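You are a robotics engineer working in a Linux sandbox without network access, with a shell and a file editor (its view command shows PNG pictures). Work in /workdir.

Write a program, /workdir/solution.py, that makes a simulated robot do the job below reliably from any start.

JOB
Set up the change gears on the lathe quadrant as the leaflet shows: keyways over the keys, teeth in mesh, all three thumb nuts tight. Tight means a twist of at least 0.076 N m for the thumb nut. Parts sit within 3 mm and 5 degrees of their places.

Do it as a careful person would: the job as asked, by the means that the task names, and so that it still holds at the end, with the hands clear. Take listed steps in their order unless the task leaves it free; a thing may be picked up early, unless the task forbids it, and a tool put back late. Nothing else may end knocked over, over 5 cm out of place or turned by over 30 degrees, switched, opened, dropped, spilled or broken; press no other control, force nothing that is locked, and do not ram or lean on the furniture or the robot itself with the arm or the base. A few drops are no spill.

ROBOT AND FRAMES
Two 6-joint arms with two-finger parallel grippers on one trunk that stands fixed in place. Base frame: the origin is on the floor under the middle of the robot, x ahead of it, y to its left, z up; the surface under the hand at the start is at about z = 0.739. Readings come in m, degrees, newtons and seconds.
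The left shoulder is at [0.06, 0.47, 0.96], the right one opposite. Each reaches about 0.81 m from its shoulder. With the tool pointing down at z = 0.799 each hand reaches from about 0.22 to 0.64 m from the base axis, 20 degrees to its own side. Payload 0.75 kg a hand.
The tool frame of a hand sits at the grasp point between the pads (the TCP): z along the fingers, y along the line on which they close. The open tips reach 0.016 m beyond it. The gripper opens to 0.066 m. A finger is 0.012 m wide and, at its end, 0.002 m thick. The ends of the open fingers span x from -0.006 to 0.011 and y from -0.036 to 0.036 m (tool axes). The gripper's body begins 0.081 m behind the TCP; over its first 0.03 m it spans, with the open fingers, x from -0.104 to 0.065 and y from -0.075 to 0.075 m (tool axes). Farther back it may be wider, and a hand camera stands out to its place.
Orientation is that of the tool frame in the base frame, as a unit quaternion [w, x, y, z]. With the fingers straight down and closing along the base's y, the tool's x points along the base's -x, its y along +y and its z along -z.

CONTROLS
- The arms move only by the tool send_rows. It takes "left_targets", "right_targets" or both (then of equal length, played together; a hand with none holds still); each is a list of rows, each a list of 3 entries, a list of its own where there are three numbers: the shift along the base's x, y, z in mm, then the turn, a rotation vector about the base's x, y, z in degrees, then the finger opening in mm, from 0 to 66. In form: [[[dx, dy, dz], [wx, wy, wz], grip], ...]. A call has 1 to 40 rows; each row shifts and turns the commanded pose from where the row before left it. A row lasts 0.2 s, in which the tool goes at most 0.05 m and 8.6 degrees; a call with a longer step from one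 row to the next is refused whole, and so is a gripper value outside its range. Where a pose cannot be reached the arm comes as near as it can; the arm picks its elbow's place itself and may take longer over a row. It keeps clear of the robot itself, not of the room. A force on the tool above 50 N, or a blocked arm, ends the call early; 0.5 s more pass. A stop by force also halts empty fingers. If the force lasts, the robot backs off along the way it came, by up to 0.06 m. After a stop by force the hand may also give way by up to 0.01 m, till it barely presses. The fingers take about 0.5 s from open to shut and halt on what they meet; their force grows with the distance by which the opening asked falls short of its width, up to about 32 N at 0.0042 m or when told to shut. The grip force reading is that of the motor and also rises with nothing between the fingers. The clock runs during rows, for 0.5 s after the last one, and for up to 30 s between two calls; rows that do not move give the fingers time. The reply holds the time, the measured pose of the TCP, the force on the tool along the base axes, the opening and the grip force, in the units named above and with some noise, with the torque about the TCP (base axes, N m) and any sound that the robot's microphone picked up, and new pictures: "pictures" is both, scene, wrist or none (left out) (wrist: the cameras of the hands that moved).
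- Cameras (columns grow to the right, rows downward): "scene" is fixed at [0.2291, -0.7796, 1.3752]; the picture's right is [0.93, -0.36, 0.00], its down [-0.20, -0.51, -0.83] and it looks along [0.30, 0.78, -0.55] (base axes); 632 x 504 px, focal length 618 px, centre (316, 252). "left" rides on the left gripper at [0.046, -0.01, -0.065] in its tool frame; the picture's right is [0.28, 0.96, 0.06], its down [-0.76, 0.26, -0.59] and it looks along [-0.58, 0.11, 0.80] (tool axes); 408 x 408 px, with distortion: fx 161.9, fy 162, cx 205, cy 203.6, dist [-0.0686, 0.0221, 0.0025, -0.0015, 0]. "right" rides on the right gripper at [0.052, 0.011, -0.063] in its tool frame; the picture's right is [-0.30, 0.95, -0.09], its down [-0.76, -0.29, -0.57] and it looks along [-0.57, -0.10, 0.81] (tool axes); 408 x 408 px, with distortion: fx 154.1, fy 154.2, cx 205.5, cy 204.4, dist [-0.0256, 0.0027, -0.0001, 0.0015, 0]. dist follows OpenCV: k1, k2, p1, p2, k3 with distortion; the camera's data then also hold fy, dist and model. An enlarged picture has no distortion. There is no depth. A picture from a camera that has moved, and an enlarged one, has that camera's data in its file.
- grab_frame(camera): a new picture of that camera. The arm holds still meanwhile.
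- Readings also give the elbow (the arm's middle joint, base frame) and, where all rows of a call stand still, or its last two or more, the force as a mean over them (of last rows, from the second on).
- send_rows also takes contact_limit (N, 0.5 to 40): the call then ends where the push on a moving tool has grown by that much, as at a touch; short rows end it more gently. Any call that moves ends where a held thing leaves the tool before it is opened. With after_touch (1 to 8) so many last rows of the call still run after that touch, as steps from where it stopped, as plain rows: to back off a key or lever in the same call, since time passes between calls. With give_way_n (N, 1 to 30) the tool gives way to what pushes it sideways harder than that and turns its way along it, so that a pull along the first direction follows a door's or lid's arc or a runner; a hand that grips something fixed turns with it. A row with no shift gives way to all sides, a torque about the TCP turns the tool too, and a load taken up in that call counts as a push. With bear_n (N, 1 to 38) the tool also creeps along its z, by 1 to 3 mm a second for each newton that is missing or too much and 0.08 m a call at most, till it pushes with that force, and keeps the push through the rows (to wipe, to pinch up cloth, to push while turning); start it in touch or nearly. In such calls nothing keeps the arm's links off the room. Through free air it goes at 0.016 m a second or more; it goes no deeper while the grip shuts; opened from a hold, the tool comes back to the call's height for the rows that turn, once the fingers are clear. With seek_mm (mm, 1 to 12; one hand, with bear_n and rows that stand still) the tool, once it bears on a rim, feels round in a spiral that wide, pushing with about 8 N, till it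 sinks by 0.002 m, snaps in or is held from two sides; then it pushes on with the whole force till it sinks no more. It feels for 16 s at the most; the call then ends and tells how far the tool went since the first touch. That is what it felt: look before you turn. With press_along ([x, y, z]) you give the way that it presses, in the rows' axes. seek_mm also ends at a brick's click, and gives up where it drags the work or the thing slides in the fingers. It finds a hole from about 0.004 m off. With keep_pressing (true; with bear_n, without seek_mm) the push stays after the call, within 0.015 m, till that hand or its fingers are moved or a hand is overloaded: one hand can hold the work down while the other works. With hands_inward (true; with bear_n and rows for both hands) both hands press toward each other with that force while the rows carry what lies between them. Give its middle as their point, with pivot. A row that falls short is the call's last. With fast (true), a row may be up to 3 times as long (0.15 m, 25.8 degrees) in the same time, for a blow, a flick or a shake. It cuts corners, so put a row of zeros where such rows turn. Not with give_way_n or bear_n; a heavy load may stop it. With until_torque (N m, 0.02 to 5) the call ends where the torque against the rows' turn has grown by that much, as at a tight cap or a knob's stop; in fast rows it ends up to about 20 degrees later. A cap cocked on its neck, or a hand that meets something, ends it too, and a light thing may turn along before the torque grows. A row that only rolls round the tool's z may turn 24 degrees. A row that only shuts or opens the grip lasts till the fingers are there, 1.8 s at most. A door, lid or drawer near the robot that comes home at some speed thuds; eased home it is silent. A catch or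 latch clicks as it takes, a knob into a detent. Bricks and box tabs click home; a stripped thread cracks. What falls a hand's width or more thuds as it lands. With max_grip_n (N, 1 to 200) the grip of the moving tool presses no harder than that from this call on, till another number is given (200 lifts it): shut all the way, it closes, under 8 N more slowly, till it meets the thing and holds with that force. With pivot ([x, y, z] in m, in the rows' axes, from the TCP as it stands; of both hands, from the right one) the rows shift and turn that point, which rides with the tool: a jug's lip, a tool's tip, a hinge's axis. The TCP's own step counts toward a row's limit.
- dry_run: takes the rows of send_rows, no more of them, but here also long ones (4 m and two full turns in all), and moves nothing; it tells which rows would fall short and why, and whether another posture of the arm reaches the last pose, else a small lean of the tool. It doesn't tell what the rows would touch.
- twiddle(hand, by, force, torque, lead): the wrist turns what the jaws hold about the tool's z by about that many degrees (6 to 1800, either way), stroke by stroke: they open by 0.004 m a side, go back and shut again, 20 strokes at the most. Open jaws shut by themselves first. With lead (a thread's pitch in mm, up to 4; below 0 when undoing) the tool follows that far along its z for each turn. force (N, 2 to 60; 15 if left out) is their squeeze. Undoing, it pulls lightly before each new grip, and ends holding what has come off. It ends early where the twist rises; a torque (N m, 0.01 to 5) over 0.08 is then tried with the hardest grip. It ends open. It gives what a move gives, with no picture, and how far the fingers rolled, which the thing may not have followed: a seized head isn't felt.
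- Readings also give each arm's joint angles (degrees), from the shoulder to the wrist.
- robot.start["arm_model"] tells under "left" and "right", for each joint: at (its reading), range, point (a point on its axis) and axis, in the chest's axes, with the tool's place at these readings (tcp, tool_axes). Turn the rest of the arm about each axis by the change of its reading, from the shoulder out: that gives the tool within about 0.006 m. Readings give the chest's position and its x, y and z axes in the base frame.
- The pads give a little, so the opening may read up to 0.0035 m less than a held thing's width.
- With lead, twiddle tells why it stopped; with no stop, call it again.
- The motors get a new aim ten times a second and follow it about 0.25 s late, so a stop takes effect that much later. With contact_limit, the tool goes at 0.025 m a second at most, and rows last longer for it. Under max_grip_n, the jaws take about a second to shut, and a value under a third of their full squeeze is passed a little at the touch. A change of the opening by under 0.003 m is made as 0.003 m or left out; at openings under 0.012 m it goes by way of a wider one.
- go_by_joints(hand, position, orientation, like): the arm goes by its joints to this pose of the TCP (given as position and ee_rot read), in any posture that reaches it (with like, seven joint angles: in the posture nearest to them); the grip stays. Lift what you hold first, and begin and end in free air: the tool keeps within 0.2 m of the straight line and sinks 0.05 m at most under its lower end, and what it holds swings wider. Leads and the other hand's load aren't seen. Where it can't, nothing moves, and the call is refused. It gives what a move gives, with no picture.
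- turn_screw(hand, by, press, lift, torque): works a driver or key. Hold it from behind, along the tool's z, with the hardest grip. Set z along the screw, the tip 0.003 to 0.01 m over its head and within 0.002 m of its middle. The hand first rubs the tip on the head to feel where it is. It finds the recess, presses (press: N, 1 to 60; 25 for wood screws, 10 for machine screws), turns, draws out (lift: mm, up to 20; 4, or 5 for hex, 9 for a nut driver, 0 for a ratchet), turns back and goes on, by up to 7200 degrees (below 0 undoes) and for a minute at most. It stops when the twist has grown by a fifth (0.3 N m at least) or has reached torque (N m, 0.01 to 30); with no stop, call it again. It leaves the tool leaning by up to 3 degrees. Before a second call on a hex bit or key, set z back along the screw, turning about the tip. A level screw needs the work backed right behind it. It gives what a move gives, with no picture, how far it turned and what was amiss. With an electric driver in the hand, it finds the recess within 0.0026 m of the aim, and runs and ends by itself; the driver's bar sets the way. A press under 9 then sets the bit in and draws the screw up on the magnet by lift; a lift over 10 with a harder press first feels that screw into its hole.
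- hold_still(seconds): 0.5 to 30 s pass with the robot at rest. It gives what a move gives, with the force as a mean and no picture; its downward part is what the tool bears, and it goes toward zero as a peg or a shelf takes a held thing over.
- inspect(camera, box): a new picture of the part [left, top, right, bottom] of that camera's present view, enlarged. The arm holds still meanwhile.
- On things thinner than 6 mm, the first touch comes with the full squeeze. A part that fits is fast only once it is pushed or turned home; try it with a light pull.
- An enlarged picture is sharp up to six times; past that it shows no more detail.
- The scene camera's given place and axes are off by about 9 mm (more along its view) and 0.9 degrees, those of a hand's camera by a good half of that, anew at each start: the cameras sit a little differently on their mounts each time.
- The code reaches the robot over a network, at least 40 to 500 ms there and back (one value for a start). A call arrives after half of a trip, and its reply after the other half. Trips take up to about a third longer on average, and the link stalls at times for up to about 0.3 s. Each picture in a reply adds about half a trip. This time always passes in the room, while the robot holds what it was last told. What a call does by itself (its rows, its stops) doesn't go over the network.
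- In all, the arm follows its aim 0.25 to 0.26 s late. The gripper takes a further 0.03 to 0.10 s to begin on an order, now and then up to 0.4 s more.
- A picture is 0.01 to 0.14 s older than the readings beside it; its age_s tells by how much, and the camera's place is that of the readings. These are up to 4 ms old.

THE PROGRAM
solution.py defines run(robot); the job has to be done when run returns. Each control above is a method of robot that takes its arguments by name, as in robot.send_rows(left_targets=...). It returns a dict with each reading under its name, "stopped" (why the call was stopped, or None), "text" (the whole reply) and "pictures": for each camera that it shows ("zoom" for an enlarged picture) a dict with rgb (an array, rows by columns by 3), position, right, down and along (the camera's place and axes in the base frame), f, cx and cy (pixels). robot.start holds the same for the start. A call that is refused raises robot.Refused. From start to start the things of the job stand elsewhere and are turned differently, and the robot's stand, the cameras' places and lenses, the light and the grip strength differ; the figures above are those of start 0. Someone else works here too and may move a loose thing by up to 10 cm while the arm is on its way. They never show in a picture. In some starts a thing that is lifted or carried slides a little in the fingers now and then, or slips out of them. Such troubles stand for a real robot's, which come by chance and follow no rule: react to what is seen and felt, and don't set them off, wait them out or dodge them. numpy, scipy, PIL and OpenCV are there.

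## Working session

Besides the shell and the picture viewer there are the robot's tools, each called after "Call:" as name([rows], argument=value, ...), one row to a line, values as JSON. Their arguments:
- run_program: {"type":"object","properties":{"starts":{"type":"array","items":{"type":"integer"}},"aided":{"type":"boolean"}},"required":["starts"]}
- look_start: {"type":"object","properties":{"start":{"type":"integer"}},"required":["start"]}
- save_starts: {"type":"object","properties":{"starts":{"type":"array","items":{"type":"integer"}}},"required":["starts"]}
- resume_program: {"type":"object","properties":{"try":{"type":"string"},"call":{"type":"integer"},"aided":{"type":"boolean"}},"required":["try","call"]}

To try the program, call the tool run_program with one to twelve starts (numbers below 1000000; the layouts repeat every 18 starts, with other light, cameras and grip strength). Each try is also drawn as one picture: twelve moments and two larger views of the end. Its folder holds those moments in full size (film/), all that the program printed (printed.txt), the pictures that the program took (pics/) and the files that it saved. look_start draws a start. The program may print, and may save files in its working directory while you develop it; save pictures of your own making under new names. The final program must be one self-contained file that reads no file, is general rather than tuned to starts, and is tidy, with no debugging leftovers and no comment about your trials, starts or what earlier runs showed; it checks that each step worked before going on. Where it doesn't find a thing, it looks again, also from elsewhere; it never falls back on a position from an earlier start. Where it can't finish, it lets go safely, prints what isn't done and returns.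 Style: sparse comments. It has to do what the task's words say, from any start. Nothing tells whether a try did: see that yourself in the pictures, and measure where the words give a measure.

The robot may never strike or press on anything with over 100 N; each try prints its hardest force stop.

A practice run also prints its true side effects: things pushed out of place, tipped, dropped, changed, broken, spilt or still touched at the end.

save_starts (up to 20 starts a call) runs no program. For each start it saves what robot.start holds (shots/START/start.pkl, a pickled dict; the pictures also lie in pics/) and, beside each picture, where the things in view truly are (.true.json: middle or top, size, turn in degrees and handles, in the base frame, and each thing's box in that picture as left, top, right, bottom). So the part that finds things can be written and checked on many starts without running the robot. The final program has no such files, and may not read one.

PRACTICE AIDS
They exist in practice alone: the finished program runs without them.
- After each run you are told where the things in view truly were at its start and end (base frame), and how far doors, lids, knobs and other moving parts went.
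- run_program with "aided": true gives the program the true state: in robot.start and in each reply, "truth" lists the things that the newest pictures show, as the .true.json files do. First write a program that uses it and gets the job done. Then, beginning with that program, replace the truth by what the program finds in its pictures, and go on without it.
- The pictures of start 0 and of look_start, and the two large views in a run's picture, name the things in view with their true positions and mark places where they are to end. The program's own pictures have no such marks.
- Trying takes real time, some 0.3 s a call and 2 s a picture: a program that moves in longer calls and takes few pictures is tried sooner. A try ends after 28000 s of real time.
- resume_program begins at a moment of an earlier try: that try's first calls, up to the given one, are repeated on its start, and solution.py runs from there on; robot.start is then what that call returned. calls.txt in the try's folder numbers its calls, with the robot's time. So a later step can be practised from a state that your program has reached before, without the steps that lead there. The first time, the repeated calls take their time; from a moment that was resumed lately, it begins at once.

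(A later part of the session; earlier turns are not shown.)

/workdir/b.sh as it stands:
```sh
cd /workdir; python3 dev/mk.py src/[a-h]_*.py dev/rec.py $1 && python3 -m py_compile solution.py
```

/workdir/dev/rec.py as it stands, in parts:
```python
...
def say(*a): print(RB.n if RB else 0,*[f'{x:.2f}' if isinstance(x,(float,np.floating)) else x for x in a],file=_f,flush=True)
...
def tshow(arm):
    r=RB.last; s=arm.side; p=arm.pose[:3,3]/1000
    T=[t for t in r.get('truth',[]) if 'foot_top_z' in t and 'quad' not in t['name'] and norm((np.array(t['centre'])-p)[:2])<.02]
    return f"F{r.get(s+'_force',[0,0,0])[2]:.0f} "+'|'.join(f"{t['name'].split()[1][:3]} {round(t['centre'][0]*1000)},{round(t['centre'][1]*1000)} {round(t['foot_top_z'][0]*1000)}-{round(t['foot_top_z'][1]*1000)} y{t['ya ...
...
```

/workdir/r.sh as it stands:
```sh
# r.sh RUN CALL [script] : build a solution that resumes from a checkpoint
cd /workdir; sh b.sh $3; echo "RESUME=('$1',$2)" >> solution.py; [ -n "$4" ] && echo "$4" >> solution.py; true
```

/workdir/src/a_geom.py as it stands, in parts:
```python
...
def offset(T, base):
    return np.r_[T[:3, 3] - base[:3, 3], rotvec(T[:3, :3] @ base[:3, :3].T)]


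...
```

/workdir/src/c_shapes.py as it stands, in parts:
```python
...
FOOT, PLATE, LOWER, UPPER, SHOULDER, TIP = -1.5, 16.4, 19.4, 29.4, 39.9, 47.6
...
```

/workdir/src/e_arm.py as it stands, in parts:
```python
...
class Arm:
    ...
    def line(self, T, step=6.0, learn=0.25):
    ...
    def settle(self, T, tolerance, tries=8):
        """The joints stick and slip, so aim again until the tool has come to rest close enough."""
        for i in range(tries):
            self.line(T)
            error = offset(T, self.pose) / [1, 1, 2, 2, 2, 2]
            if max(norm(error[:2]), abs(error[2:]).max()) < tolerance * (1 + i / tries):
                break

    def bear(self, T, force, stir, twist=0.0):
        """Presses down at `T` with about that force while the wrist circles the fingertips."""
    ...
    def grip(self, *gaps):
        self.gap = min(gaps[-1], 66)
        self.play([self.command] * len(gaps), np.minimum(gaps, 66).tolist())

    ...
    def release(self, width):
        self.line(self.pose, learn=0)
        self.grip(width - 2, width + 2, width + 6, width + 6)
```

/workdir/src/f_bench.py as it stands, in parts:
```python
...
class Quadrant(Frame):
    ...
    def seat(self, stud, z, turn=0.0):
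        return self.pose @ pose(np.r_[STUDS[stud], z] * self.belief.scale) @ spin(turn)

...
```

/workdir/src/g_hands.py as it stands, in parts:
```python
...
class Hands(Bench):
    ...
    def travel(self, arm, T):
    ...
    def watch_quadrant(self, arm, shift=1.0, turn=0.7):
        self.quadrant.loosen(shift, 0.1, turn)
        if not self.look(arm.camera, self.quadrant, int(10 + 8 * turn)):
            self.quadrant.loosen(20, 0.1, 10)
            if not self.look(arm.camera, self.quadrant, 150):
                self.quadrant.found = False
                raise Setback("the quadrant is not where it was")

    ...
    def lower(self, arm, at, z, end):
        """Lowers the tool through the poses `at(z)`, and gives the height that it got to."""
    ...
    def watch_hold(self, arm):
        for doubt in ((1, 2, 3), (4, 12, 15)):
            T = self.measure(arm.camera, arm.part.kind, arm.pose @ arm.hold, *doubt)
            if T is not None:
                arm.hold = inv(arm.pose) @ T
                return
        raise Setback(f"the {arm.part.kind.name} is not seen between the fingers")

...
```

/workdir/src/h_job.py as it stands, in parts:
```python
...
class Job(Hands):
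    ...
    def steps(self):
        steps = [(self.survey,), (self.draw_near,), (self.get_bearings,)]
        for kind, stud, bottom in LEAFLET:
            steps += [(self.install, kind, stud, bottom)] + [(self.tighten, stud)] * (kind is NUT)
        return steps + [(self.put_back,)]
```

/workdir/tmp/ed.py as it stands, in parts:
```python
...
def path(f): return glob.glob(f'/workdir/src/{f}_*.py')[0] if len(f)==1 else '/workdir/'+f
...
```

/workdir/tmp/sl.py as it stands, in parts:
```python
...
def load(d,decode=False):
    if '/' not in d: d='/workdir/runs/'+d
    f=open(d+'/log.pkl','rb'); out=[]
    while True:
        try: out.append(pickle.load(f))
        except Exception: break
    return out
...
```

```bash
cd /workdir && cat src/a_*.py src/c_*.py src/d_*.py
```

```text
"""Sets up the change gears on the lathe quadrant. Lengths are in mm, angles in degrees."""
import itertools

import cv2
import numpy as np
from numpy.linalg import inv, norm
from scipy.spatial import ConvexHull
from scipy.spatial.transform import Rotation

X, Y, Z = np.eye(3)


class Setback(Exception):
    """A step did not work, but may at another try."""


class Failure(Exception):
    """The job cannot be finished."""


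# ---------------------------------------------------------------- geometry

def rot(v):
    return Rotation.from_rotvec(np.radians(v)).as_matrix()


def rotvec(R):
    return np.degrees(Rotation.from_matrix(R[:3, :3]).as_rotvec())


def pose(p=(0, 0, 0), R=np.eye(3)):
    T = np.eye(4)
    T[:3, :3], T[:3, 3] = R[:3, :3], p
    return T


def spin(a):
    return pose(R=rot(a * Z))


def apply(T, P):
    return np.asarray(P) @ T[:3, :3].T + T[:3, 3]


def nudge(T, d):
    """T shifted by d[:3] and turned about its own origin by d[3:], in the parent's axes."""
    return pose(T[:3, 3] + d[:3], rot(d[3:6]) @ T[:3, :3])


def offset(T, base):
    return np.r_[T[:3, 3] - base[:3, 3], rotvec(T[:3, :3] @ base[:3, :3].T)]


def raised(T, dz):
    return pose(T[:3, 3] + dz * Z, T)


def around(p, r):
    return p + np.array(list(itertools.product((-1, 1), repeat=3))) * r


def unit(v):
    return v / np.maximum(norm(v, axis=-1, keepdims=True), 1e-9)


def wrap(a, period=360.0):
    return (a + period / 2) % period - period / 2


def heading(v):
    return np.degrees(np.arctan2(v[1], v[0]))


def angle(a, b):
    return np.degrees(np.arctan2(norm(np.cross(a, b)), np.dot(a, b)))


def level(T):
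    return pose(T[:3, 3], spin(heading(T[:3, 0])))
from b_vision import *
#---


# ---------------------------------------------------------------- shapes of the kit, at nominal size
# An outline is an array of edge points with their tangents. A solid is a ring:
# (x, y, inner radius, outer radius, bottom, top).

def circle(r, z, centre=(0, 0), n=None):
    n = n or int(np.clip(4 * r, 16, 72))
    a = (np.arange(n) + 0.5) * 2 * np.pi / n
    s, c = np.sin(a), np.cos(a)
    return np.stack([centre[0] + r * c, centre[1] + r * s, z + 0 * a, -s, c, 0 * a], 1)


def line(a, b, n):
    a, b = np.array(a, float), np.array(b, float)
    return np.hstack([a + (np.arange(n)[:, None] + 0.5) / n * (b - a), np.tile(unit(b - a), (n, 1))])


def polyline(points, counts):
    return np.vstack([line(a, b, n) for a, b, n in zip(points, points[1:], counts)])


def flanks(eye, r, bottom, top, centre=(0, 0)):
    d = eye[:2] - centre
    a, b = np.arctan2(d[1], d[0]), np.arccos(r / max(norm(d), r))
    feet = [centre + r * np.array([np.cos(t), np.sin(t)]) for t in (a - b, a + b)]
    return np.vstack([line([*p, bottom], [*p, top], int(top - bottom)) for p in feet])


def moved(T, edges):
    return np.hstack([apply(T, edges[:, :3]), edges[:, 3:] @ T[:3, :3].T])


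def unhidden(edges, eye, solids):
    P = edges[:, :3]
    ray, clear = eye - P + 1e-6, np.ones(len(P), bool)
    for x, y, inner, outer, bottom, top in solids:
        ends = np.sort([(bottom + 0.2 - P[:, 2]) / ray[:, 2], (top - 0.2 - P[:, 2]) / ray[:, 2]], 0).clip(0, 1)
        p, d = P[:, :2] - [x, y], ray[:, :2]
        nearest = np.clip(-(p * d).sum(1) / (d * d).sum(1), *ends)
        a, b, least = (np.hypot(*(p + d * t[:, None]).T) for t in (*ends, nearest))
        clear &= (ends[1] <= ends[0]) | (least > outer - 0.15) | (np.maximum(a, b) < inner + 0.1)
    return edges[clear]


class Kind:
    """A turned part, standing on its origin with its key or keyway along x."""

    def __init__(self, name, solids, rings, width, grip_z, key=np.zeros((0, 6)), teeth=0):
        self.name, self.width, self.grip_z, self.key, self.teeth = name, width, grip_z, key, teeth
        self.solids = np.c_[np.zeros((len(solids), 2)), solids]
        self.rings = np.vstack([circle(r, z) for r, z in rings])
        self.radius, self.height = max(width / 2, *self.solids[:, 3]), self.rings[:, 2].max()
        self.points = np.vstack([circle(self.radius, z, n=16)[:, :3] for z in (0, self.height)])
        tooth = np.vstack([line([width / 2 - 3.45, 0.7 * s, 9.63], [width / 2, 0.29 * s, 9.63], 2) for s in (-1, 1)])
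        self.marks = np.vstack([key] + [moved(spin(360 * k / teeth), tooth) for k in range(teeth)])

    def body(self, eye):
        """The edges that look the same however the part is turned about its axis."""
        sides = [] if self.teeth else [flanks(eye, *solid[3:]) for solid in self.solids]
        return unhidden(np.vstack([self.rings] + sides), eye, self.solids)

    def outline(self, eye):
        return np.vstack([self.body(eye), unhidden(self.marks, eye, self.solids)])

    def sketch(self, eye):
        """The part as it looks from afar, where teeth blur into a disc."""
        if not self.teeth:
            return self.body(eye)
        r = self.radius - 1
        edges = [circle(r, 0.5), circle(r, 9.5), circle(8.1, 9.5), flanks(eye, r, 0.5, 9.5)]
        return unhidden(np.vstack(edges), eye, self.solids)

    def stances(self, tilt):
        """The part resting with this tilt, facing every way."""
        c, s = abs(np.cos(np.radians(tilt))), np.sin(np.radians(tilt))
        T = pose((self.radius * s + self.height / 2 * c) * Z, rot(tilt * Y)) @ pose(-self.height / 2 * Z)
        return [spin(a) @ T for a in range(0, 360, 30 if s > 0.1 else 360)]


KEY = np.vstack([polyline([[9.6, 1.96, 3], [9.6, 1.96, 20.7], [9.6, 1.02, 22.56], [9.6, 0, 22.56]], [8, 4, 3]),
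                 line([8, 1.02, 22.56], [9.6, 1.02, 22.56], 3), line([8, 1.96, 20.7], [9.6, 1.96, 20.7], 3),
                 polyline([[8, 1.96, 3], [9.6, 1.96, 3], [9.6, 0, 3]], [2, 3])])
KEY = np.vstack([KEY, KEY * [1, -1, 1, 1, -1, 1]])
KEYWAY = polyline([[8.6, 2.24, 10], [9.94, 2.24, 10], [9.94, -2.24, 10], [8.6, -2.24, 10]], [4, 10, 4])
BORE = [(8.81, 10), (8.08, 9.28), (8.08, 0.72)]


def gear(name, teeth):
    radius = 0.75 * (teeth + 2)
    return Kind(name, [(8.08, radius - 1, 0.5, 9.3)], BORE + [(12.8, 10)], 2 * radius, 3, KEYWAY, teeth)


IRON, STEEL = gear("iron gear", 36), gear("steel gear", 26)
BRASS, FIBRE = gear("brass gear", 28), gear("fibre gear", 34)
SPACER = Kind("spacer", [(8.08, 13, 0.6, 9.3)], BORE + [(12.51, 10), (13, 9.44), (13, 0.4)], 26, 3, KEYWAY)
BUSH = Kind("bush", [(5.08, 8, 3, 22.8), (5.08, 11, 0.5, 2.3)],
            [(7.49, 23.5), (8, 22.87), (5.59, 23.5), (5.08, 22.9), (11, 0.34), (11, 2.28), (10.6, 3), (5.59, 0)],
            16, 8, KEY)
NUT = Kind("thumb nut", [(4.33, 12, 3.3, 13.4), (4.33, 10.2, 0.3, 3.3)],
           [(11.52, 14), (12, 13.43), (4.84, 14), (4.33, 13.45), (12, 3.3), (10.2, 0.3), (4.6, 0)], 24, 5.5)
BOSS = Kind("boss", [(15.9, 29.1, 0, 21.2)], [(29.1, 21.85), (15.9, 21.25)], 58.2, 0)
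STUD = Kind("stud", [(-1, 5, 0, 23.5)], [(5, 23.5)], 10, 9)
GEARS = [IRON, STEEL, BRASS, FIBRE]

STUDS = {"A": (-76.46, -1.91), "B": (-32.57, 14.08), "C": (8.66, -7.83)}
FOOT, PLATE, LOWER, UPPER, SHOULDER, TIP = -1.5, 16.4, 19.4, 29.4, 39.9, 47.6
BOSS_AT = 82 * X
STUD_SOLIDS = np.array([(*c, -1, r, PLATE, top) for c in STUDS.values() for r, top in ((4.9, SHOULDER), (3.9, 46.3))])
STUD_RINGS = np.vstack([circle(r, z, c) for c in STUDS.values() for r, z in ((5, PLATE), (4.9, SHOULDER), (2.93, TIP))])


def plate_rim():
    corners = np.array([[66.44, 26.78], [1.5, 58.2], [-111, 44.09], [-111, -44.09], [1.5, -58.2], [66.44, -26.78]])
    edges, last = [], corners[0]
    for i, r in enumerate((41.9, 18.6, 18.6, 41.9), 1):
        a, b = unit(corners[i] - corners[i - 1]), unit(corners[i + 1] - corners[i])
        bend = np.arccos(a @ b)
        begin = corners[i] - a * r * np.tan(bend / 2)
        centre, t = begin + r * np.array([-a[1], a[0]]), np.arctan2(a[1], a[0]) + bend * np.arange(0.05, 1, 0.1)
        edges += [line([*last, 0], [*begin, 0], int(norm(begin - last) / 2.5)),
                  np.c_[centre[0] + r * np.sin(t), centre[1] - r * np.cos(t), 0 * t, np.cos(t), np.sin(t), 0 * t]]
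        last = corners[i] + b * r * np.tan(bend / 2)
    return np.vstack(edges + [line([*last, 0], [*corners[5], 0], 24)])


RIM = plate_rim()
FOOTPRINT = np.vstack([RIM[::4, :3], circle(BOSS.radius, 0, BOSS_AT, 16)[:, :3]])


def plate_outline(eye):
    out = np.c_[RIM[:, 4], -RIM[:, 3], RIM[:, 5]]
    facing, fillet = ((eye - RIM[:, :3]) * out).sum(1), 2.1
    near, sight = facing > 0, unit(np.c_[facing + fillet, eye[2] - PLATE + fillet + 0 * facing])
    top = RIM.copy()
    top[:, :3] += out * np.where(near, -0.29, fillet * (sight[:, 1] - 1))[:, None]
    top[:, 2] = np.where(near, 14.7, PLATE - fillet * (1 + sight[:, 0]))
    sides = [flanks(eye, *side, c) for c in STUDS.values() for side in ((5, 18, 38), (4, 42.5, 46))]
    return np.vstack([RIM[near], top, STUD_RINGS] + sides)


# Corners of a finger in the tool's frame, counted from its inner face: at the tip and farther back.
FINGER_TIP = np.array([[8.4, 0, 16.3], [-1.5, 0, 16], [8.35, 1.76, 16.3], [-1.5, 1.76, 16]])
FINGER_BACK = np.array([[19.4, 5.64, -40], [-21.6, 5.64, -40], [19.5, 26.6, -40], [-21.6, 26.6, -40]])


def finger(opening, side, back):
    return (FINGER_TIP + back * (FINGER_BACK - FINGER_TIP) + (opening / 2 - 0.09) * Y) * [1, side, 1]


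def finger_outline(opening):
    edges = []
    for side in (-1, 1):
        tip, back = finger(opening, side, 0), finger(opening, side, 0.45)
        edges += [line(tip[0], tip[1], 14), line(tip[0], tip[2], 3), line(tip[1], back[1], 24),
                  line(tip[2], back[2], 24)]
    return np.vstack(edges)


def hand_points(opening):
    fingers = np.vstack([finger(opening, side, back) for side in (-1, 1) for back in (0, .07, .15, .25, .4, .6, .8, 1)])
    body = list(itertools.product(np.linspace(-104, 65, 9), np.linspace(-75, 75, 8), [-81]))
    camera = list(itertools.product((35, 55, 72), (-35, -12, 12, 35), [-62]))
    return np.vstack([fingers, (fingers[::2] + fingers[1::2]) / 2, body, camera])
from c_shapes import *
#---


# ---------------------------------------------------------------- what is known, and how well

def both(R):
    return np.kron(np.eye(2), R[:3, :3])


def lever(r):
    """Carries a small shift and turn over to a point `r` away."""
    L = np.eye(6)
    L[:3, 3:] = np.radians(np.cross(np.eye(3), r)).T
    return L


class Belief:
    """One Gaussian over the joints' offsets, the cameras' mounts, the kit's size and the things' poses."""
    SIZE = 120

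    def __init__(self):
        self.x, self.cov = np.zeros(self.SIZE), np.eye(self.SIZE)
        self.used, self.sightings = 0, []
        self.reserve([0.05])

    @property
    def scale(self):
        return 1 + self.x[0]

    def reserve(self, sigmas):
        block = slice(self.used, self.used + len(sigmas))
        self.used = block.stop
        self.loosen(block, sigmas, forget=True)
        return block

    def loosen(self, block, sigmas, forget=False):
        if forget:
            self.x[block] = self.cov[block] = self.cov[:, block] = 0
        self.cov[block, block] += np.diag(np.square(sigmas))
        self.prior, self.sightings = (self.x.copy(), inv(self.cov)), []

    def expect(self, camera, q, thing):
        """The thing's pose before the camera, its derivative, and the noise that no fit can undo."""
        (C, dC), (T, dT) = camera.state(q), thing.state(q)
        scale = self.scale if thing.scaled else 1
        seen, A = inv(C) @ T, both(C.T) / np.repeat([scale, 1], 3)[:, None]
        seen[:3, 3] /= scale
        B = A @ lever(T[:3, 3] - C[:3, 3])
        J = A @ dT - B @ dC
        J[:3, 0] = -seen[:3, 3] / scale * thing.scaled
        noise, far = B * np.repeat([0.15, 0.08], 3) ** 2 @ B.T, norm(seen[:3, 3])
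        return seen, J, noise + spread(seen, 0.05, 60 * thing.blur, 0.1, thing.blur * far * (1 + far / 600))

    def predict(self, camera, q, thing):
        seen, J, noise = self.expect(camera, q, thing)
        return seen, J @ self.cov @ J.T + noise

    def observe(self, camera, thing, fit):
        self.sightings.append((camera, thing, fit))
        for _ in range(2):
            H, g = self.prior[1].copy(), self.prior[1] @ (self.prior[0] - self.x)
            for camera, thing, fit in self.sightings:
                seen, J, noise = self.expect(camera, fit.views[0].q, thing)
                W = fit.info @ inv(np.eye(6) + noise @ fit.info)
                H += J.T @ W @ J
                g += J.T @ W @ offset(fit.T, seen)
            self.cov = inv((H + H.T) / 2)
            self.x += self.cov @ g


class Frame:
    """Something whose pose the belief keeps. `blur` is the share by which its apparent size may be off."""
    scaled, blur = True, 0.002

    def __init__(self, belief, base=np.eye(4), sigmas=np.ones(6)):
        self.belief, self.base, self.block = belief, base, belief.reserve(sigmas)

    def state(self, q=None):
        return nudge(self.base, self.belief.x[self.block]), np.eye(Belief.SIZE)[self.block]

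    @property
    def pose(self):
        return self.state()[0]

    def put(self, T, shift, rise, turn, tilt=0.02):
        self.base = T
        self.belief.loosen(self.block, [shift, shift, rise, tilt, tilt, turn], forget=True)

    def loosen(self, shift, rise, turn, now=None):
        """Allows that the thing has moved, to about `now` if that is given."""
        if now is not None:
            self.base = nudge(now, -self.belief.x[self.block])
        self.belief.loosen(self.block, [shift, shift, rise, 0, 0, turn])


class Camera(Frame):
    """The fixed camera, or the one that rides on `arm`."""

    def __init__(self, robot, name, belief, arm=None):
        self.robot, self.name, self.arm = robot, name, arm
        self.wide = View(robot.start["pictures"][name])
        if arm:
            super().__init__(belief, inv(arm.read) @ self.wide.T, [3.5, 3.5, 5, 0.5, 0.5, 0.5])
        else:
            super().__init__(belief, self.wide.T, [8, 8, 8, 0.7, 0.7, 0.7])

    def state(self, q=None):
        M, dM = super().state()
        if not self.arm:
            return M, dM
        T, dT = self.arm.state(q)
        return T @ M, lever(T[:3, :3] @ M[:3, 3]) @ dT + both(T) @ dM

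    @property
    def mount(self):
        return super().state()[0]

    def to_view(self, T):
        """A pose of the base frame as the camera sees it, shrunk to the kit's nominal size."""
        T = inv(self.pose) @ T
        return pose(T[:3, 3] / self.belief.scale, T)

    def to_base(self, T):
        return self.pose @ pose(T[:3, 3] * self.belief.scale, T)

    def snap(self, points, margin=0.0):
        """An enlarged picture that takes in these points."""
        size, P = self.wide.size, apply(inv(self.pose), points)
        uv = self.wide.uv(np.vstack([P + (X + Y) * margin, P - (X + Y) * margin])).clip(0, size)
        half = size / 2 * np.clip(1.05 * (np.ptp(uv, axis=0) / size).max(), 1 / 6, 1)
        middle = np.clip((uv.min(0) + uv.max(0)) / 2, half, size - half)
        box = np.r_[middle - half, middle + half].round().astype(int).tolist()
        view = View(self.robot.inspect(camera=self.name, box=box)["pictures"]["zoom"])
        if self.arm:
            view.q = self.arm.q = self.arm.chain.inverse(view.T @ inv(self.base), self.arm.q)
            for side in (-1, 1):
                tip, back = (view.uv(apply(inv(self.mount), finger(self.arm.opening, side, k))) for k in (0, 1))
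                view.hide(np.vstack([tip, tip + 6 * (back - tip)]))
        return view
```

```bash
cd /workdir && cat src/f_*.py; cat tmp/tr.py tmp/o tmp/ed.py
```

```text
from e_arm import *
#---


# ---------------------------------------------------------------- finding the things on the table

TABLE, BOARD, PEG = 739, 12, 20
STAND = (165, 845)  # front and top of the robot's stand
MATCH = 0.4
KIT = [BUSH] * 3 + GEARS + [SPACER] * 2 + [NUT] * 3
PATCHES = list(itertools.product((260, 440, 620), (-440, -220, 0, 220, 440)))
CELL = 4
CELLS = np.stack(np.meshgrid(np.arange(160, 760, CELL), np.arange(-640, 640, CELL), indexing="ij"), -1)


class Part(Frame):
    """`place` is "table", "hand", "stud" or, as long as it is not known, None."""
    blur = 0.005

    def __init__(self, belief, kind):
        super().__init__(belief)
        self.kind, self.points, self.place, self.key_known = kind, kind.points, None, False

    def outline(self, eye):
        return self.kind.outline(eye) if self.key_known or self.kind.teeth else self.kind.body(eye)

    @property
    def middle(self):
        return apply(self.pose, self.kind.height / 2 * Z)


class Quadrant(Frame):
    """The plate with all that has been fitted to it."""
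    points = np.vstack([FOOTPRINT, FOOTPRINT + 22 * Z, STUD_RINGS[:, :3]])

    def __init__(self, belief):
        super().__init__(belief, pose(TABLE * Z))
        self.fitted, self.found = [(BOSS, BOSS_AT)], False

    def seat(self, stud, z, turn=0.0):
        return self.pose @ pose(np.r_[STUDS[stud], z] * self.belief.scale) @ spin(turn)

    @property
    def solids(self):
        return np.vstack([STUD_SOLIDS] + [kind.solids + [x, y, 0, 0, z, z] for kind, (x, y, z) in self.fitted])

    def outline(self, eye):
        edges = [plate_outline(eye)] + [moved(pose(p), kind.body(eye - p)) for kind, p in self.fitted]
        return unhidden(np.vstack(edges), eye, self.solids)


def scan(camera, view, centre, radius, kind, tilt):
    """Likely poses of such a part in a square of the table, with their scores."""
    C, scale, found = camera.pose, camera.belief.scale, []
    n = int(22 * radius / norm(C[:3, 3] - centre)) + 1
    for cell in itertools.product((2 * np.arange(n) + 1 - n) * radius / n, repeat=2):
        P = apply(inv(C), centre + [*cell, 0])
        uv, pixels = view.uv(P), 1.45 * radius / n * view.f / max(P[2], 1)
        if P[2] < 50 or (uv < -pixels).any() or (uv > view.size + pixels).any():
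            continue
        step = max(2, round((2.4 if kind.teeth else 1) * view.f / norm(C[:3, 3] - centre)))
        reach = int(pixels / step) + 1
        for stance in kind.stances(tilt):
            p = centre + [*cell, 0] + stance[:3, 3] * scale
            T = pose(apply(inv(C), p) / scale, inv(C) @ stance)
            edges = kind.sketch(inv(T)[:3, 3])
            _, score, _, at = cv2.minMaxLoc(slide(view, T, edges[::1 + len(edges) // 160], reach, step))
            ray = C[:3, :3] @ view.rays(view.uv(T[:3, 3]) + (np.array(at) - reach) * step)
            found.append((score, pose(C[:3, 3] + ray * (p[2] - C[2, 3]) / ray[2], stance)))
    return sorted(found, key=lambda f: -f[0])


def sight_point(eye, p, z):
    """Where the line of sight through `p` is at that height."""
    return eye + (p - eye) * (z - eye[2]) / (p[2] - eye[2])


def distinct(points, distance):
    kept = []
    for p in points:
        if all(norm(p - other) > distance for other in kept):
            kept.append(p)
    return kept


def likeness(kind, fit):
    """Above MATCH where the fit shows such a part: a gear by its teeth, the rest by edges running every way."""
    view, edges = fit.views[0], kind.marks[len(kind.key):] if kind.teeth else kind.body(inv(fit.T)[:3, 3])
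    (hits, shown), normals = view.support(fit.T, edges), view.project(fit.T, edges)[2]
    if kind.teeth:
        return 0.07 + hits.sum() / max(shown.sum(), 40)
    share = (normals @ circle(1, 0)[:8, :2].T) ** 2
    return (hits @ share / np.maximum(shown @ share, 0.2 * len(edges))).min()


def key_evidence(kind, fit, turns):
    """How well the picture shows the key or keyway at each of these turns of the fitted part."""
    scores = []
    for T in (fit.T @ spin(a) for a in turns):
        edges = unhidden(kind.key, inv(T)[:3, 3], kind.solids)
        hits, shown = fit.views[0].support(T, edges) if len(edges) else (0, 0)
        scores.append(np.sum(hits - 0.3 * shown))
    return np.array(scores)


class Bench:
    """The robot's picture of the table."""

    def __init__(self, robot):
        self.belief = Belief()
        self.arms = [Arm(robot, side, self.belief) for side in ("left", "right")]
        self.scene = Camera(robot, "scene", self.belief)
        self.quadrant = Quadrant(self.belief)
        self.parts = [Part(self.belief, kind) for kind in KIT]
        self.board_map = None

    @property
    def table(self):
        return self.quadrant.pose[2, 3] + FOOT

    @property
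    def missing(self):
        return [part for part in self.parts if not part.place]

    def look(self, camera, thing, tries=12):
        """Measures the thing where it is expected. Gives the fit, or None if it is not there."""
        _, cov = self.belief.predict(camera, None, thing)
        margin = 3 + 3 * np.sqrt(min(cov[0, 0], cov[1, 1]))
        view = camera.snap(apply(thing.pose, thing.points * self.belief.scale), margin)
        if camera.arm and camera.arm.part:
            view.hide(view.uv(apply(camera.to_view(camera.arm.pose @ camera.arm.hold), camera.arm.part.points)))
        guess, cov = self.belief.predict(camera, view.q, thing)
        fit = locate([view], thing.outline, guess, 1.5 * cov + spread(guess, 1, 0.5, 0.5), tries)
        score = fit.score * min(fit.seen / 0.2, 1) if thing is self.quadrant else likeness(thing.kind, fit)
        trace("look", camera, thing, fit, score, guess)
        if score < MATCH:
            return None
        self.belief.observe(camera, thing, fit)
        return fit

    def find_quadrant(self, camera, centre, radius):
        centre, found = np.r_[centre, TABLE], []
        view = camera.snap(around(centre, [radius + 30, radius + 30, 20]))
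        for boss in distinct([T[:3, 3] for _, T in scan(camera, view, centre, radius, BOSS, 0)], 30)[:4]:
            for turn in range(0, 360, 4):
                T = camera.to_view(pose(boss) @ spin(turn) @ pose(-BOSS_AT * self.belief.scale))
                found.append((slide(view, T, self.quadrant.outline(inv(T)[:3, 3])[::3], 3, 4).max(), T))
        found.sort(key=lambda f: -f[0])
        fits = [locate([view], self.quadrant.outline, T, spread(T, 6, 2, 3, 0.05 * norm(T[:3, 3])), 40)
                for _, T in found[:4]]
        best = max(fits, key=lambda fit: fit.merit, default=None)
        if not best or best.score < 0.35:
            return False
        T = camera.to_base(best.T)
        self.quadrant.put(pose(sight_point(camera.pose[:3, 3], T[:3, 3], TABLE), spin(heading(T[:3, 0]))), 20, 9, 5)
        self.belief.observe(camera, self.quadrant, best)
        self.quadrant.found = bool(self.look(camera, self.quadrant))
        return self.quadrant.found

    def snap_unknown(self, camera, points, margin=0.0):
        """A picture in which the parts that are already known are ignored."""
        view, Q = camera.snap(points, margin), camera.to_view(self.quadrant.pose)
        known = [(part.kind, camera.to_view(part.pose)) for part in self.parts if part.place == "table"]
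        for kind, T in known + [(kind, Q @ pose(p)) for kind, p in self.quadrant.fitted]:
            if T[2, 3] > 50:
                view.hide(view.uv(apply(T, kind.points * 0.9)))
        return view

    def identify(self, camera, spot, kinds):
        """The kind of the part at this spot, if any, with its tilt and fit."""
        view, results = self.snap_unknown(camera, [spot + 8 * Z], 48), []
        for kind in kinds:
            for tilt in (0, 30, 60, 90, 180) if kind in (BUSH, NUT) else (0,):
                for _, T in scan(camera, view, spot, 12, kind, tilt)[:1 + (tilt == 90)]:
                    T = camera.to_view(T)
                    cov = spread(T, 1.5, 10 if tilt % 180 else 1, 4, 12)
                    fit = locate([view], kind.outline if kind.teeth else kind.body, T, cov, 20, 2)
                    score = likeness(kind, fit)
                    if score > MATCH:
                        results.append((score + (kind in GEARS) + 0.05 * (tilt == 0), kind, tilt, fit))
        trace("identify", camera, spot, *max(results, key=lambda r: r[0], default=(0,)))
        return max(results, key=lambda r: r[0], default=[None] * 4)[1:]

    def search(self, camera, patches, radius=110):
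        """Looks in these squares of the table for the parts whose place is not known."""
        wanted, proposals, spots = [part.kind for part in self.missing], {}, []
        eye, level = camera.pose[:3, 3], self.table + BOARD
        for centre in (np.r_[patch, level] for patch in patches if wanted):
            view = self.snap_unknown(camera, around(centre, [radius + 25, radius + 25, 20]))
            for kind in dict.fromkeys(wanted):
                for tilt in (0, 80) if kind in (BUSH, NUT) else (0,):
                    proposals.setdefault((kind, tilt), []).extend(scan(camera, view, centre, radius, kind, tilt))
        for (kind, tilt), found in proposals.items():
            found = sorted((f for f in found if f[0] > 0.07 and f[1][0, 3] > CELLS[0, 0, 0]), key=lambda f: -f[0])
            places = distinct([np.r_[apply(T, kind.height / 2 * Z)[:2], level] for _, T in found[:150]], 20)
            spots += [(i + tilt / 25, p) for i, p in enumerate(places[:len(wanted) + 5])]
        for spot in distinct([p for _, p in sorted(spots, key=lambda s: s[0])], 10):
            missing = {part.kind: part for part in self.missing}
            if not missing or self.taken(eye, spot + 8 * Z):
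                continue
            kind, tilt, fit = self.identify(camera, spot, GEARS + [kind for kind in missing if not kind.teeth])
            if kind in missing and not self.taken(eye, apply(camera.to_base(fit.T), kind.height / 2 * Z)):
                T, part = camera.to_base(fit.T), missing[kind]
                rest = self.table + kind.stances(tilt)[0][2, 3] + (BOARD / 2 if kind in (BUSH, NUT) else PEG)
                part.put(pose(sight_point(eye, T[:3, 3], rest), T), 20, 8, 5, 5)
                self.belief.observe(camera, part, fit)
                part.place, part.key_known = "table", False

    def taken(self, eye, p):
        return any(norm(sight_point(eye, p, part.middle[2]) - part.middle) < 0.5 * part.kind.radius + 9
                   for part in self.parts if part.place == "table")

    def map_boards(self, view):
        """Maps the distance to the boards, which are told from the table by their warmer colour."""
        C = inv(self.scene.pose)
        table = np.median(view.sample(view.uv(apply(C @ self.quadrant.pose, FOOTPRINT * [1.15, 1.7, 1]))), axis=0)
        wood, free = np.ones(CELLS.shape[:2], np.uint8), np.ones(CELLS.shape[:2], np.uint8)
        for z in (self.table, self.table + BOARD):
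            uv = view.uv(apply(C, np.dstack([CELLS, np.full(wood.shape, z)])))
            wood &= view.shows(uv) & ((view.sample(uv) - table) @ [0, 1, 0.5] > 0.3)
        wood = cv2.morphologyEx(wood, cv2.MORPH_OPEN, cv2.getStructuringElement(cv2.MORPH_ELLIPSE, (11, 11)))
        for contour in cv2.findContours(wood, cv2.RETR_EXTERNAL, cv2.CHAIN_APPROX_SIMPLE)[0]:
            cv2.fillConvexPoly(free, np.int32(cv2.boxPoints(cv2.minAreaRect(contour)).round()), 0)
        outside, inside = (cv2.distanceTransform(mask, cv2.DIST_L2, 5) for mask in (free, 1 - free))
        self.board_map = CELL * (outside - inside)

    def board_gap(self, P):
        i = np.clip((P[..., :2] - CELLS[0, 0]) / CELL, 0, np.array(CELLS.shape[:2]) - 1).round().astype(int)
        return self.board_map[i[..., 0], i[..., 1]]

    def obstacles(self, but):
        """Upright cylinders (x, y, radius, top) round all things except those at the place `but`."""
        scale, Q, solids = self.belief.scale, self.quadrant.pose, self.quadrant.solids
        plate = np.c_[RIM[::6, :2] * 0.8, np.tile([0, 14, 0, PLATE], (len(RIM[::6]), 1))]
        rows = [[*apply(Q, scale * np.r_[x, y, 0])[:2], r * scale, Q[2, 3] + top * scale]
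                for x, y, _, r, _, top in np.vstack([solids, plate])]
        rows += [[*part.middle[:2], part.kind.radius * scale, apply(part.pose, part.points * scale)[:, 2].max()]
                 for part in self.parts if part.place == "table"]
        return np.array([row for row in rows if norm(row[:2] - but[:2]) > 4])

    def clearance(self, P, obstacles):
        """Room between these points and all else. A gap above a thing counts twice."""
        x, y, radius, top = obstacles.T[:, :, None]
        things = np.maximum(np.hypot(P[:, 0] - x, P[:, 1] - y) - radius, 2 * (P[:, 2] - top))
        height = P[:, 2] - self.table
        boards = np.maximum(self.board_gap(P) - 2, 2 * (height - BOARD))
        stand = np.maximum(P[:, 0] - STAND[0], P[:, 2] - STAND[1]) / 2
        return min(things.min(), boards.min(), stand.min(), 2 * height.min())

    def measure(self, camera, kind, T, shift, tilt, turn):
        """Pose of a part that is about at `T`, from one picture alone; None if it is not there."""
        view = camera.snap(apply(T, kind.points * self.belief.scale), 3 + 2 * shift)
        guess = camera.to_view(T)
        fit = locate([view], kind.outline, guess, spread(guess, shift, tilt, turn), int(20 + 10 * tilt))
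        trace("measure", camera, kind, fit, likeness(kind, fit), guess)
        return camera.to_base(fit.T) if likeness(kind, fit) > MATCH else None

    def study(self, camera, part):
        """Measures a loose part closely, with the way its key points."""
        part.key_known = False
        part.loosen(2, 0.3, 3)
        fit = self.look(camera, part, 30)
        if not fit:
            part.place = None
            raise Setback(f"a {part.kind.name} is not where it was")
        T = part.pose
        if len(part.kind.key):
            turns = np.arange(0, 360, 360 / (part.kind.teeth or 180))
            key = camera.to_base(fit.T @ spin(turns[key_evidence(part.kind, fit, turns).argmax()]))
            T = T @ spin(heading((inv(T) @ key)[:3, 0]))
        part.loosen(0, 0, 1, level(T) if angle(T[:3, 2], Z) < 5 else T)
        part.key_known = True

    def see_fingers(self, arm):
        for gap in (30, 66):
            arm.grip(gap, gap)
            edges = finger_outline(arm.opening)
            view = arm.camera.snap(apply(arm.pose, edges[:, :3]), 8)
            view.hidden[:] = 0
            guess, cov = self.belief.predict(arm.camera, view.q, arm)
            fit = locate([view], lambda eye: edges, guess, cov + spread(guess, 1, 0.3, 0.3), 60)
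            trace("look", arm.camera, arm, fit, fit.score, guess)
            if fit.score > 0.4:
                self.belief.observe(arm.camera, arm, fit)
from sl import *
run=sys.argv[1]; a,b=map(int,sys.argv[2].split('-')); names=sys.argv[3].split(','); 
for e in load(run):
    if e[0]=='fit' or not(a<=e[1]<=b) or e[0]=='inspect': continue
    r=e[3]; s='left' if 'left_targets' in e[2] else 'right'
    T=[t for t in r.get('truth',[]) if any(n in t['name'] for n in names)]
    p=np.array(r[s+'_position'])
    T=[t for t in T if 'quad' in t['name'] or norm((np.array(t['centre'])-p)[:2])<.04]
    print(e[1],s[0],(p*1000).round(1),r[s+'_force'],round(r[s+'_opening']*1000,1),' | '.join(f"{t["name"].split()[1][:2]}{[round(x*1000) for x in t['centre'][:2]+t['foot_top_z']]} y{t['yaw']:.0f} t{t.get('tilt')}" for t in T))
#!/bin/bash
# o run [grep -E pattern] [tail n]
grep -E "${2:-.}" /workdir/runs/$1/out.txt | sed 's/  */ /g; s/\[ /[/g' | tail -${3:-1000}
import glob
def path(f): return glob.glob(f'/workdir/src/{f}_*.py')[0] if len(f)==1 else '/workdir/'+f
def sub(f,a,b):
    f=path(f); s=open(f).read(); assert s.count(a)==1,(f,a,s.count(a)); open(f,'w').write(s.replace(a,b))
def between(f,a,z,b):
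    f=path(f); s=open(f).read(); assert s.count(a)==1,(f,a,s.count(a)); i=s.index(a); j=s.index(z,i+1) if z else len(s); open(f,'w').write(s[:i]+b+s[j:])
```

```bash
cd /workdir && ls runs | tail -5; tmp/o 029_start2 . 30; cat runs/029_start2/printed.txt | tail -5; python3 - <<'E'
import sys; sys.path.insert(0,'/workdir/tmp')
import os; os.chdir('/workdir/tmp')
from sl import *
for e in load('029_start2'):
    if e[0]=='send_rows': last=e
print(last[3]['truth'][:30])
E
```

```text
026_start2
027_start2
028_start2
028_start6
029_start2
310 measure right iron gear 0.68 seen 0.96 inn [-0.5 -0.2 -2.6 -0.3 0.7 1.8] err [-1.7 -4.2 -1.7 -0.1]
311 look right quadrant 0.71 seen 0.37 inn [0.1 -0.6 -0.4 -0.1 0. -0.1] err [-1.2 -4.4 -1.8 -0.4]
316 lower 47.10 [1.1 0.8 -1.1 0.4 -0.2 0.3]
317 lower 43.60 [1.5 0.9 2.4 0.5 -0.2 -0.2]
318 lower 42.90 [1.6 0.8 2.5 0.4 -0.2 -0.2]
322 above [-0.2 -1.7 0.5 -0.3 0.2 -0.1] F-3 bus 310,1 758-782 y-86 t0|iro 310,-1 783-793 y-86 t0
323 bear 2 41.17 [1.9 0.6 0.3 0.3 -0.4 0.2] F1 bus 310,1 758-782 y-87 t0|iro 312,2 782-793 y-86 t0
324 bear 3 40.42 [0.3 -0.7 -0.8 -0.2 -0.1 0.2] F2 bus 310,1 758-782 y-88 t0|iro 310,0 782-793 y-86 t0
325 bear 5 39.75 [-0. -0.6 -0.7 -0.2 -0.1 0.2] F5 bus 310,1 758-782 y-88 t0|iro 310,0 781-792 y-86 t0
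326 bear 7 38.06 [-0.3 -1.2 -1.7 -0. -0.2 0.2] F7 bus 310,0 758-782 y-88 t0|iro 310,0 779-790 y-86 t0
327 bear 9 38.02 [-0.3 -1.2 -0. 0.1 -0.1 0.1] F11 bus 310,0 758-782 y-88 t0|iro 310,0 779-790 y-86 t0
328 bear 11 36.62 [-0.3 -1.2 -1.4 0.1 -0.1 0.1] F10 bus 310,0 758-782 y-88 t0|iro 310,0 778-788 y-86 t0
329 bear 13 35.88 [-0.5 -1.2 -0.7 0.1 -0.1 0.1] F13 bus 310,0 758-782 y-87 t0|iro 310,0 777-788 y-86 t0
330 bear 15 34.81 [-0.5 -1.2 -1.1 0.2 -0.2 0.1] F16 bus 310,0 758-782 y-87 t0|iro 310,0 776-787 y-86 t0
331 bear 17 33.76 [-0.4 -1.4 -1.1 0.2 -0.2 0.1] F18 bus 310,0 758-782 y-87 t0|iro 310,0 775-786 y-86 t0
332 bear 19 33.81 [-0.4 -1.4 0. 0.2 -0.2 0.1] F19 bus 310,0 758-782 y-87 t0|iro 310,0 775-786 y-86 t0
333 bear 22 33.71 [-0.4 -1.4 -0.1 0.2 -0.2 0.1] F21 bus 310,0 758-782 y-87 t0|iro 310,0 775-786 y-86 t0
334 bear 25 33.31 [-0.4 -1.4 -0.4 0.2 -0.2 0.1] F23 bus 310,0 758-782 y-87 t0|iro 310,0 775-785 y-86 t0
335 bear 28 30.62 [-0.6 -1.3 -2.7 0.1 -0.1 0. ] F24 bus 310,0 758-782 y-87 t0|iro 310,0 772-783 y-86 t0
336 bear 32 24.87 [-1.3 -2.5 -5.8 -0.2 0. 0. ] F23 bus 309,-1 758-782 y-87 t0|iro 309,-1 766-777 y-86 t0
337 relax [-1.2 -1.9 1.9 -0.2 0. 0.1] F-0 bus 309,0 759-784 y-87 t0|iro 309,-1 767-778 y-86 t0
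338 measure right iron gear 0.76 seen 0.96 inn [0.4 0.2 -0.4 -0.1 0.1 0. ] err [-0.5 -4.1 -2. -0.2]
340 rel F-2 bus 309,0 758-782 y-87 t0|iro 309,-1 766-777 y-86 t0
340 DONE
340 time 95.53
[{'name': 'lathe quadrant', 'centre': [0.297, -0.036, 0.764], 'size': [0.232, 0.12, 0.052], 'yaw': -86.0, 'tilt': 0, 'foot_top_z': [0.739, 0.79]}, {'name': 'keyed bush', 'centre': [0.309, 0.0, 0.77], 'size': [0.023, 0.023, 0.025], 'yaw': -87.0, 'tilt': 0, 'foot_top_z': [0.758, 0.782]}, {'name': 'keyed bush', 'centre': [0.29, -0.045, 0.77], 'size': [0.023, 0.023, 0.025], 'yaw': -88.0, 'tilt': 0, 'foot_top_z': [0.758, 0.782]}, {'name': 'keyed bush', 'centre': [0.289, 0.044, 0.77], 'size': [0.023, 0.023, 0.025], 'yaw': -86.0, 'tilt': 0, 'foot_top_z': [0.758, 0.782]}, {'name': 'small steel gear', 'centre': [0.615, 0.409, 0.762], 'size': [0.044, 0.044, 0.011], 'yaw': 41.0, 'tilt': 0, 'foot_top_z': [0.757, 0.768]}, {'name': 'large iron gear', 'centre': [0.309, -0.001, 0.771], 'size': [0.06, 0.06, 0.011], 'yaw': -86.0, 'tilt': 0, 'foot_top_z': [0.766, 0.777]}, {'name': 'small brass gear', 'centre': [0.62, -0.136, 0.762], 'size': [0.047, 0.047, 0.011], 'yaw': -157.0, 'tilt': 0, 'foot_top_z': [0.757, 0.768]}, {'name': 'large fibre gear', 'centre': [0.606, 0.317, 0.762], 'size': [0.057, 0.057, 0.011], 'yaw': -90.0, 'tilt': 0, 'foot_top_z': [0.757, 0.768]}, {'name': 'gear spacer', 'centre': [0.537, 0.37, 0.762], 'size': [0.027, 0.027, 0.011], 'yaw': 175.0, 'tilt': 0, 'foot_top_z': [0.757, 0.768]}, {'name': 'gear spacer', 'centre': [0.56, -0.199, 0.762], 'size': [0.027, 0.027, 0.011], 'yaw': -165.0, 'tilt': 1, 'foot_top_z': [0.757, 0.768]}, {'name': 'thumb nut', 'centre': [0.463, -0.147, 0.757], 'size': [0.025, 0.025, 0.015], 'yaw': -143.0, 'tilt': 0, 'foot_top_z': [0.75, 0.765]}, {'name': 'thumb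 nut', 'centre': [0.635, -0.343, 0.746], 'size': [0.025, 0.025, 0.015], 'yaw': -58.0, 'tilt': 0, 'foot_top_z': [0.739, 0.753]}, {'name': 'thumb nut', 'centre': [0.496, -0.287, 0.757], 'size': [0.025, 0.025, 0.015], 'yaw': -173.0, 'tilt': 0, 'foot_top_z': [0.75, 0.765]}, {'name': 'gear parts board', 'centre': [0.569, -0.197, 0.75], 'size': [0.204, 0.259, 0.022], 'yaw': -75.0, 'tilt': 0, 'foot_top_z': [0.739, 0.761]}, {'name': 'gear parts board', 'centre': [0.546, 0.369, 0.75], 'size': [0.204, 0.259, 0.022], 'yaw': -95.0, 'tilt': 0, 'foot_top_z': [0.739, 0.761]}]
```

```bash
cd /workdir/tmp && cat sl.py | head -40; python3 - <<'E'
from sl import *
for e in load('029_start2'):
    if e[0]=='inspect' and e[1]==338:
        p=e[3]['pictures']['zoom']; im=cv2.imdecode(p['rgb'],1); print(im.shape,e[2])
        cv2.imwrite('a.png',cv2.resize(im[:,:,::-1],None,fx=1.4,fy=1.4,interpolation=cv2.INTER_CUBIC))
E
```

```text
import pickle,cv2,sys,glob,numpy as np
sys.path[:0]=['/workdir/src','/workdir/tmp']
np.set_printoptions(precision=2,suppress=True,linewidth=220)
def load(d,decode=False):
    if '/' not in d: d='/workdir/runs/'+d
    f=open(d+'/log.pkl','rb'); out=[]
    while True:
        try: out.append(pickle.load(f))
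        except Exception: break
    return out
def pic(r,k=None):
    p=r['pictures']; p=p[k] if k else list(p.values())[0]
    return {**p,'rgb':cv2.imdecode(p['rgb'],1)}
def full(r):
    return {**r,'pictures':{k:pic(r,k) for k in r['pictures']}}
def save(n,rgb): cv2.imwrite(n,rgb[...,::-1])
from c_shapes import *
KINDS={'keyed bush':BUSH,'small steel gear':STEEL,'large iron gear':IRON,'small brass gear':BRASS,'large fibre gear':FIBRE,'gear spacer':SPACER,'thumb nut':NUT}
def tpose(t): return pose([t['centre'][0]*1000,t['centre'][1]*1000,t['foot_top_z'][0]*1000],rot(t['yaw']*Z))
def drawfit(view,T,edges,crop=None,size=300,txt='',col=None):
    im=view.rgb[...,::-1].copy(); h,sh=view.support(T,edges); uv=view.uv(apply(T,edges[:,:3]))
    im[view.hidden>0]=(im[view.hidden>0]*0.6+np.array([60,0,0])).astype(np.uint8)
    if crop:
        c=(uv.min(0)+uv.max(0))/2; r=np.ptp(uv,axis=0).max()*0.5*crop
    else: c=view.size/2; r=view.size.max()/2
    k=size/(2*r); M=np.float32([[k,0,size/2-k*c[0]],[0,k,size/2-k*c[1]]]); im=cv2.warpAffine(im,M,(size,size),flags=cv2.INTER_CUBIC)
    im=cv2.convertScaleAbs((im/255.)**0.7*255)
    for p,w,s in zip((uv-c)*k+size/2,h,sh):
        if abs(p).max()<5000: cv2.circle(im,tuple(np.int32(p*8)),7,col or ((255,0,0) if not s else (0,255,0) if w>.4 else (0,0,255)),-1,cv2.LINE_AA,3)
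    cv2.putText(im,txt,(3,14),0,0.45,(0,255,255),1)
    return im
(408, 408, 3) {'camera': 'right', 'box': [129, 95, 257, 224]}
```

View /workdir/tmp/a.png

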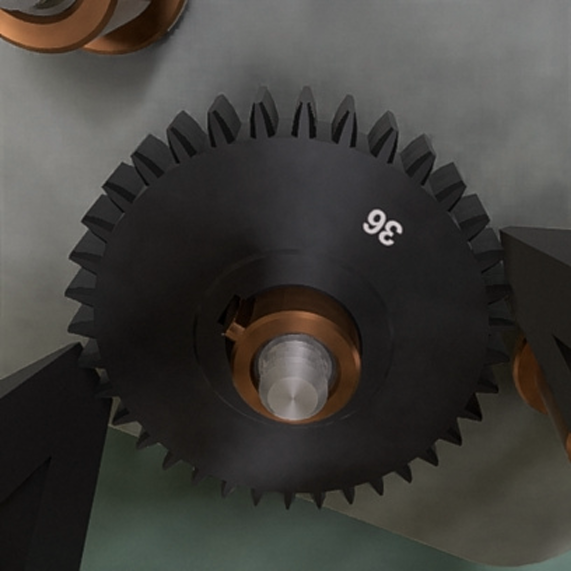

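```bash
cd /workdir && cat > dev/s2.py <<'E'
#---
def SCRIPT(job):
    V=int(os.path.basename(os.getcwd())[:3])-30
    _,kind,stud,bottom=job.steps()[STEP]; arm=[a for a in job.arms if a.part][0]
    at=lambda z,a=0: job.quadrant.seat(stud,z,job.keys[stud]+a)@inv(arm.hold)
    job.travel(arm,at(TIP+12)); job.watch_hold(arm); job.watch_quadrant(arm)
    z=TIP+3; arm.settle(at(z),.6,4); z=job.lower(arm,at,z,SHOULDER+3); arm.settle(at(SHOULDER+2),.5,4); z=SHOULDER+1
    say('above',V,offset(arm.pose,at(z)).round(1),tshow(arm))
    def B(f,st=0,tw=0,a=0):
        nonlocal z
        arm.bear(at(z,a),f,st,tw); e=offset(arm.pose,at(z)); z+=e[2]/job.belief.scale; say('bear',f,st,tw,a,z,e.round(1),tshow(arm),np.round(arm.moment,2))
    for f,st in [(2,.7),(3,.7),(5,0)]: B(f,st)
    if V==0:
        arm.release(arm.opening+1); say('rel',tshow(arm))
        z+=13; arm.line(at(z),3); arm.grip(50,40,30,26,26); say('up',tshow(arm)); arm.settle(at(z-3),.6,3); z-=6
        for f in (2,4,6,9,12,15,18,22,26,30,34): B(f)
    if V==1:
        for a in (0,-1,-2,-3,-4,-2,0,1,2,3,4,2,0,-2,-4,-2,0): B(8,0,0,a)
    if V==2:
        for i in range(8): B(8,1.0)
        for i in range(4): B(8,2.0)
    arm.bear(at(z),0,0); say('relax',offset(arm.pose,at(z)).round(1),tshow(arm))
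E
sh r.sh 028_start2 307 dev/s2.py
```

```text
(no output)
```

Call:
resume_program(try="028_start2", call=307, aided=true)

```text
start 2: the program ran to its end; ended at 595 s after 35 calls; force stops 0; side effects: none; picture: runs/030_start2/film.png
truly, at the start (base frame, m): lathe quadrant middle [0.555, 0.04, 0.764], turned -82.0 degrees; keyed bush middle [0.48, 0.45, 0.762], turned -2.0 degrees; keyed bush middle [0.608, 0.499, 0.751], turned -20.0 degrees; keyed bush middle [0.444, 0.3, 0.762], turned -52.0 degrees; small steel gear middle [0.615, 0.409, 0.762], turned 41.0 degrees; large iron gear middle [0.649, -0.223, 0.762], turned -72.0 degrees; small brass gear middle [0.624, -0.134, 0.762], turned -156.0 degrees; large fibre gear middle [0.606, 0.317, 0.762], turned -90.0 degrees; gear spacer middle [0.537, 0.37, 0.762], turned 175.0 degrees; gear spacer middle [0.565, -0.198, 0.762], turned -164.0 degrees; thumb nut middle [0.468, -0.148, 0.757], turned -142.0 degrees; thumb nut middle [0.635, -0.343, 0.746], turned -58.0 degrees; thumb nut middle [0.503, -0.287, 0.757], turned -172.0 degrees
truly, at the end (base frame, m): lathe quadrant middle [0.297, -0.035, 0.764], turned -86.0 degrees; keyed bush middle [0.309, 0.0, 0.77], turned -87.0 degrees; keyed bush middle [0.29, -0.045, 0.77], turned -88.0 degrees; keyed bush middle [0.289, 0.044, 0.77], turned -86.0 degrees; small steel gear middle [0.615, 0.409, 0.762], turned 41.0 degrees; large iron gear middle [0.309, -0.001, 0.766], turned -84.0 degrees; small brass gear middle [0.62, -0.136, 0.762], turned -157.0 degrees; large fibre gear middle [0.606, 0.317, 0.762], turned -90.0 degrees; gear spacer middle [0.537, 0.37, 0.762], turned 175.0 degrees; gear spacer middle [0.56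, -0.199, 0.762], turned -165.0 degrees; thumb nut middle [0.463, -0.147, 0.757], turned -143.0 degrees; thumb nut middle [0.635, -0.343, 0.746], turned -58.0 degrees; thumb nut middle [0.496, -0.287, 0.757], turned -173.0 degrees; gear parts board middle [0.569, -0.197, 0.75], turned -75.0 degrees; gear parts board middle [0.546, 0.369, 0.75], turned -95.0 degrees
truly, parts that move: brown postal box left front ear turns from 90 (shut) to 0 (open) degrees: 0 at the start, 0 to 0 on the way, 0 at the end
```

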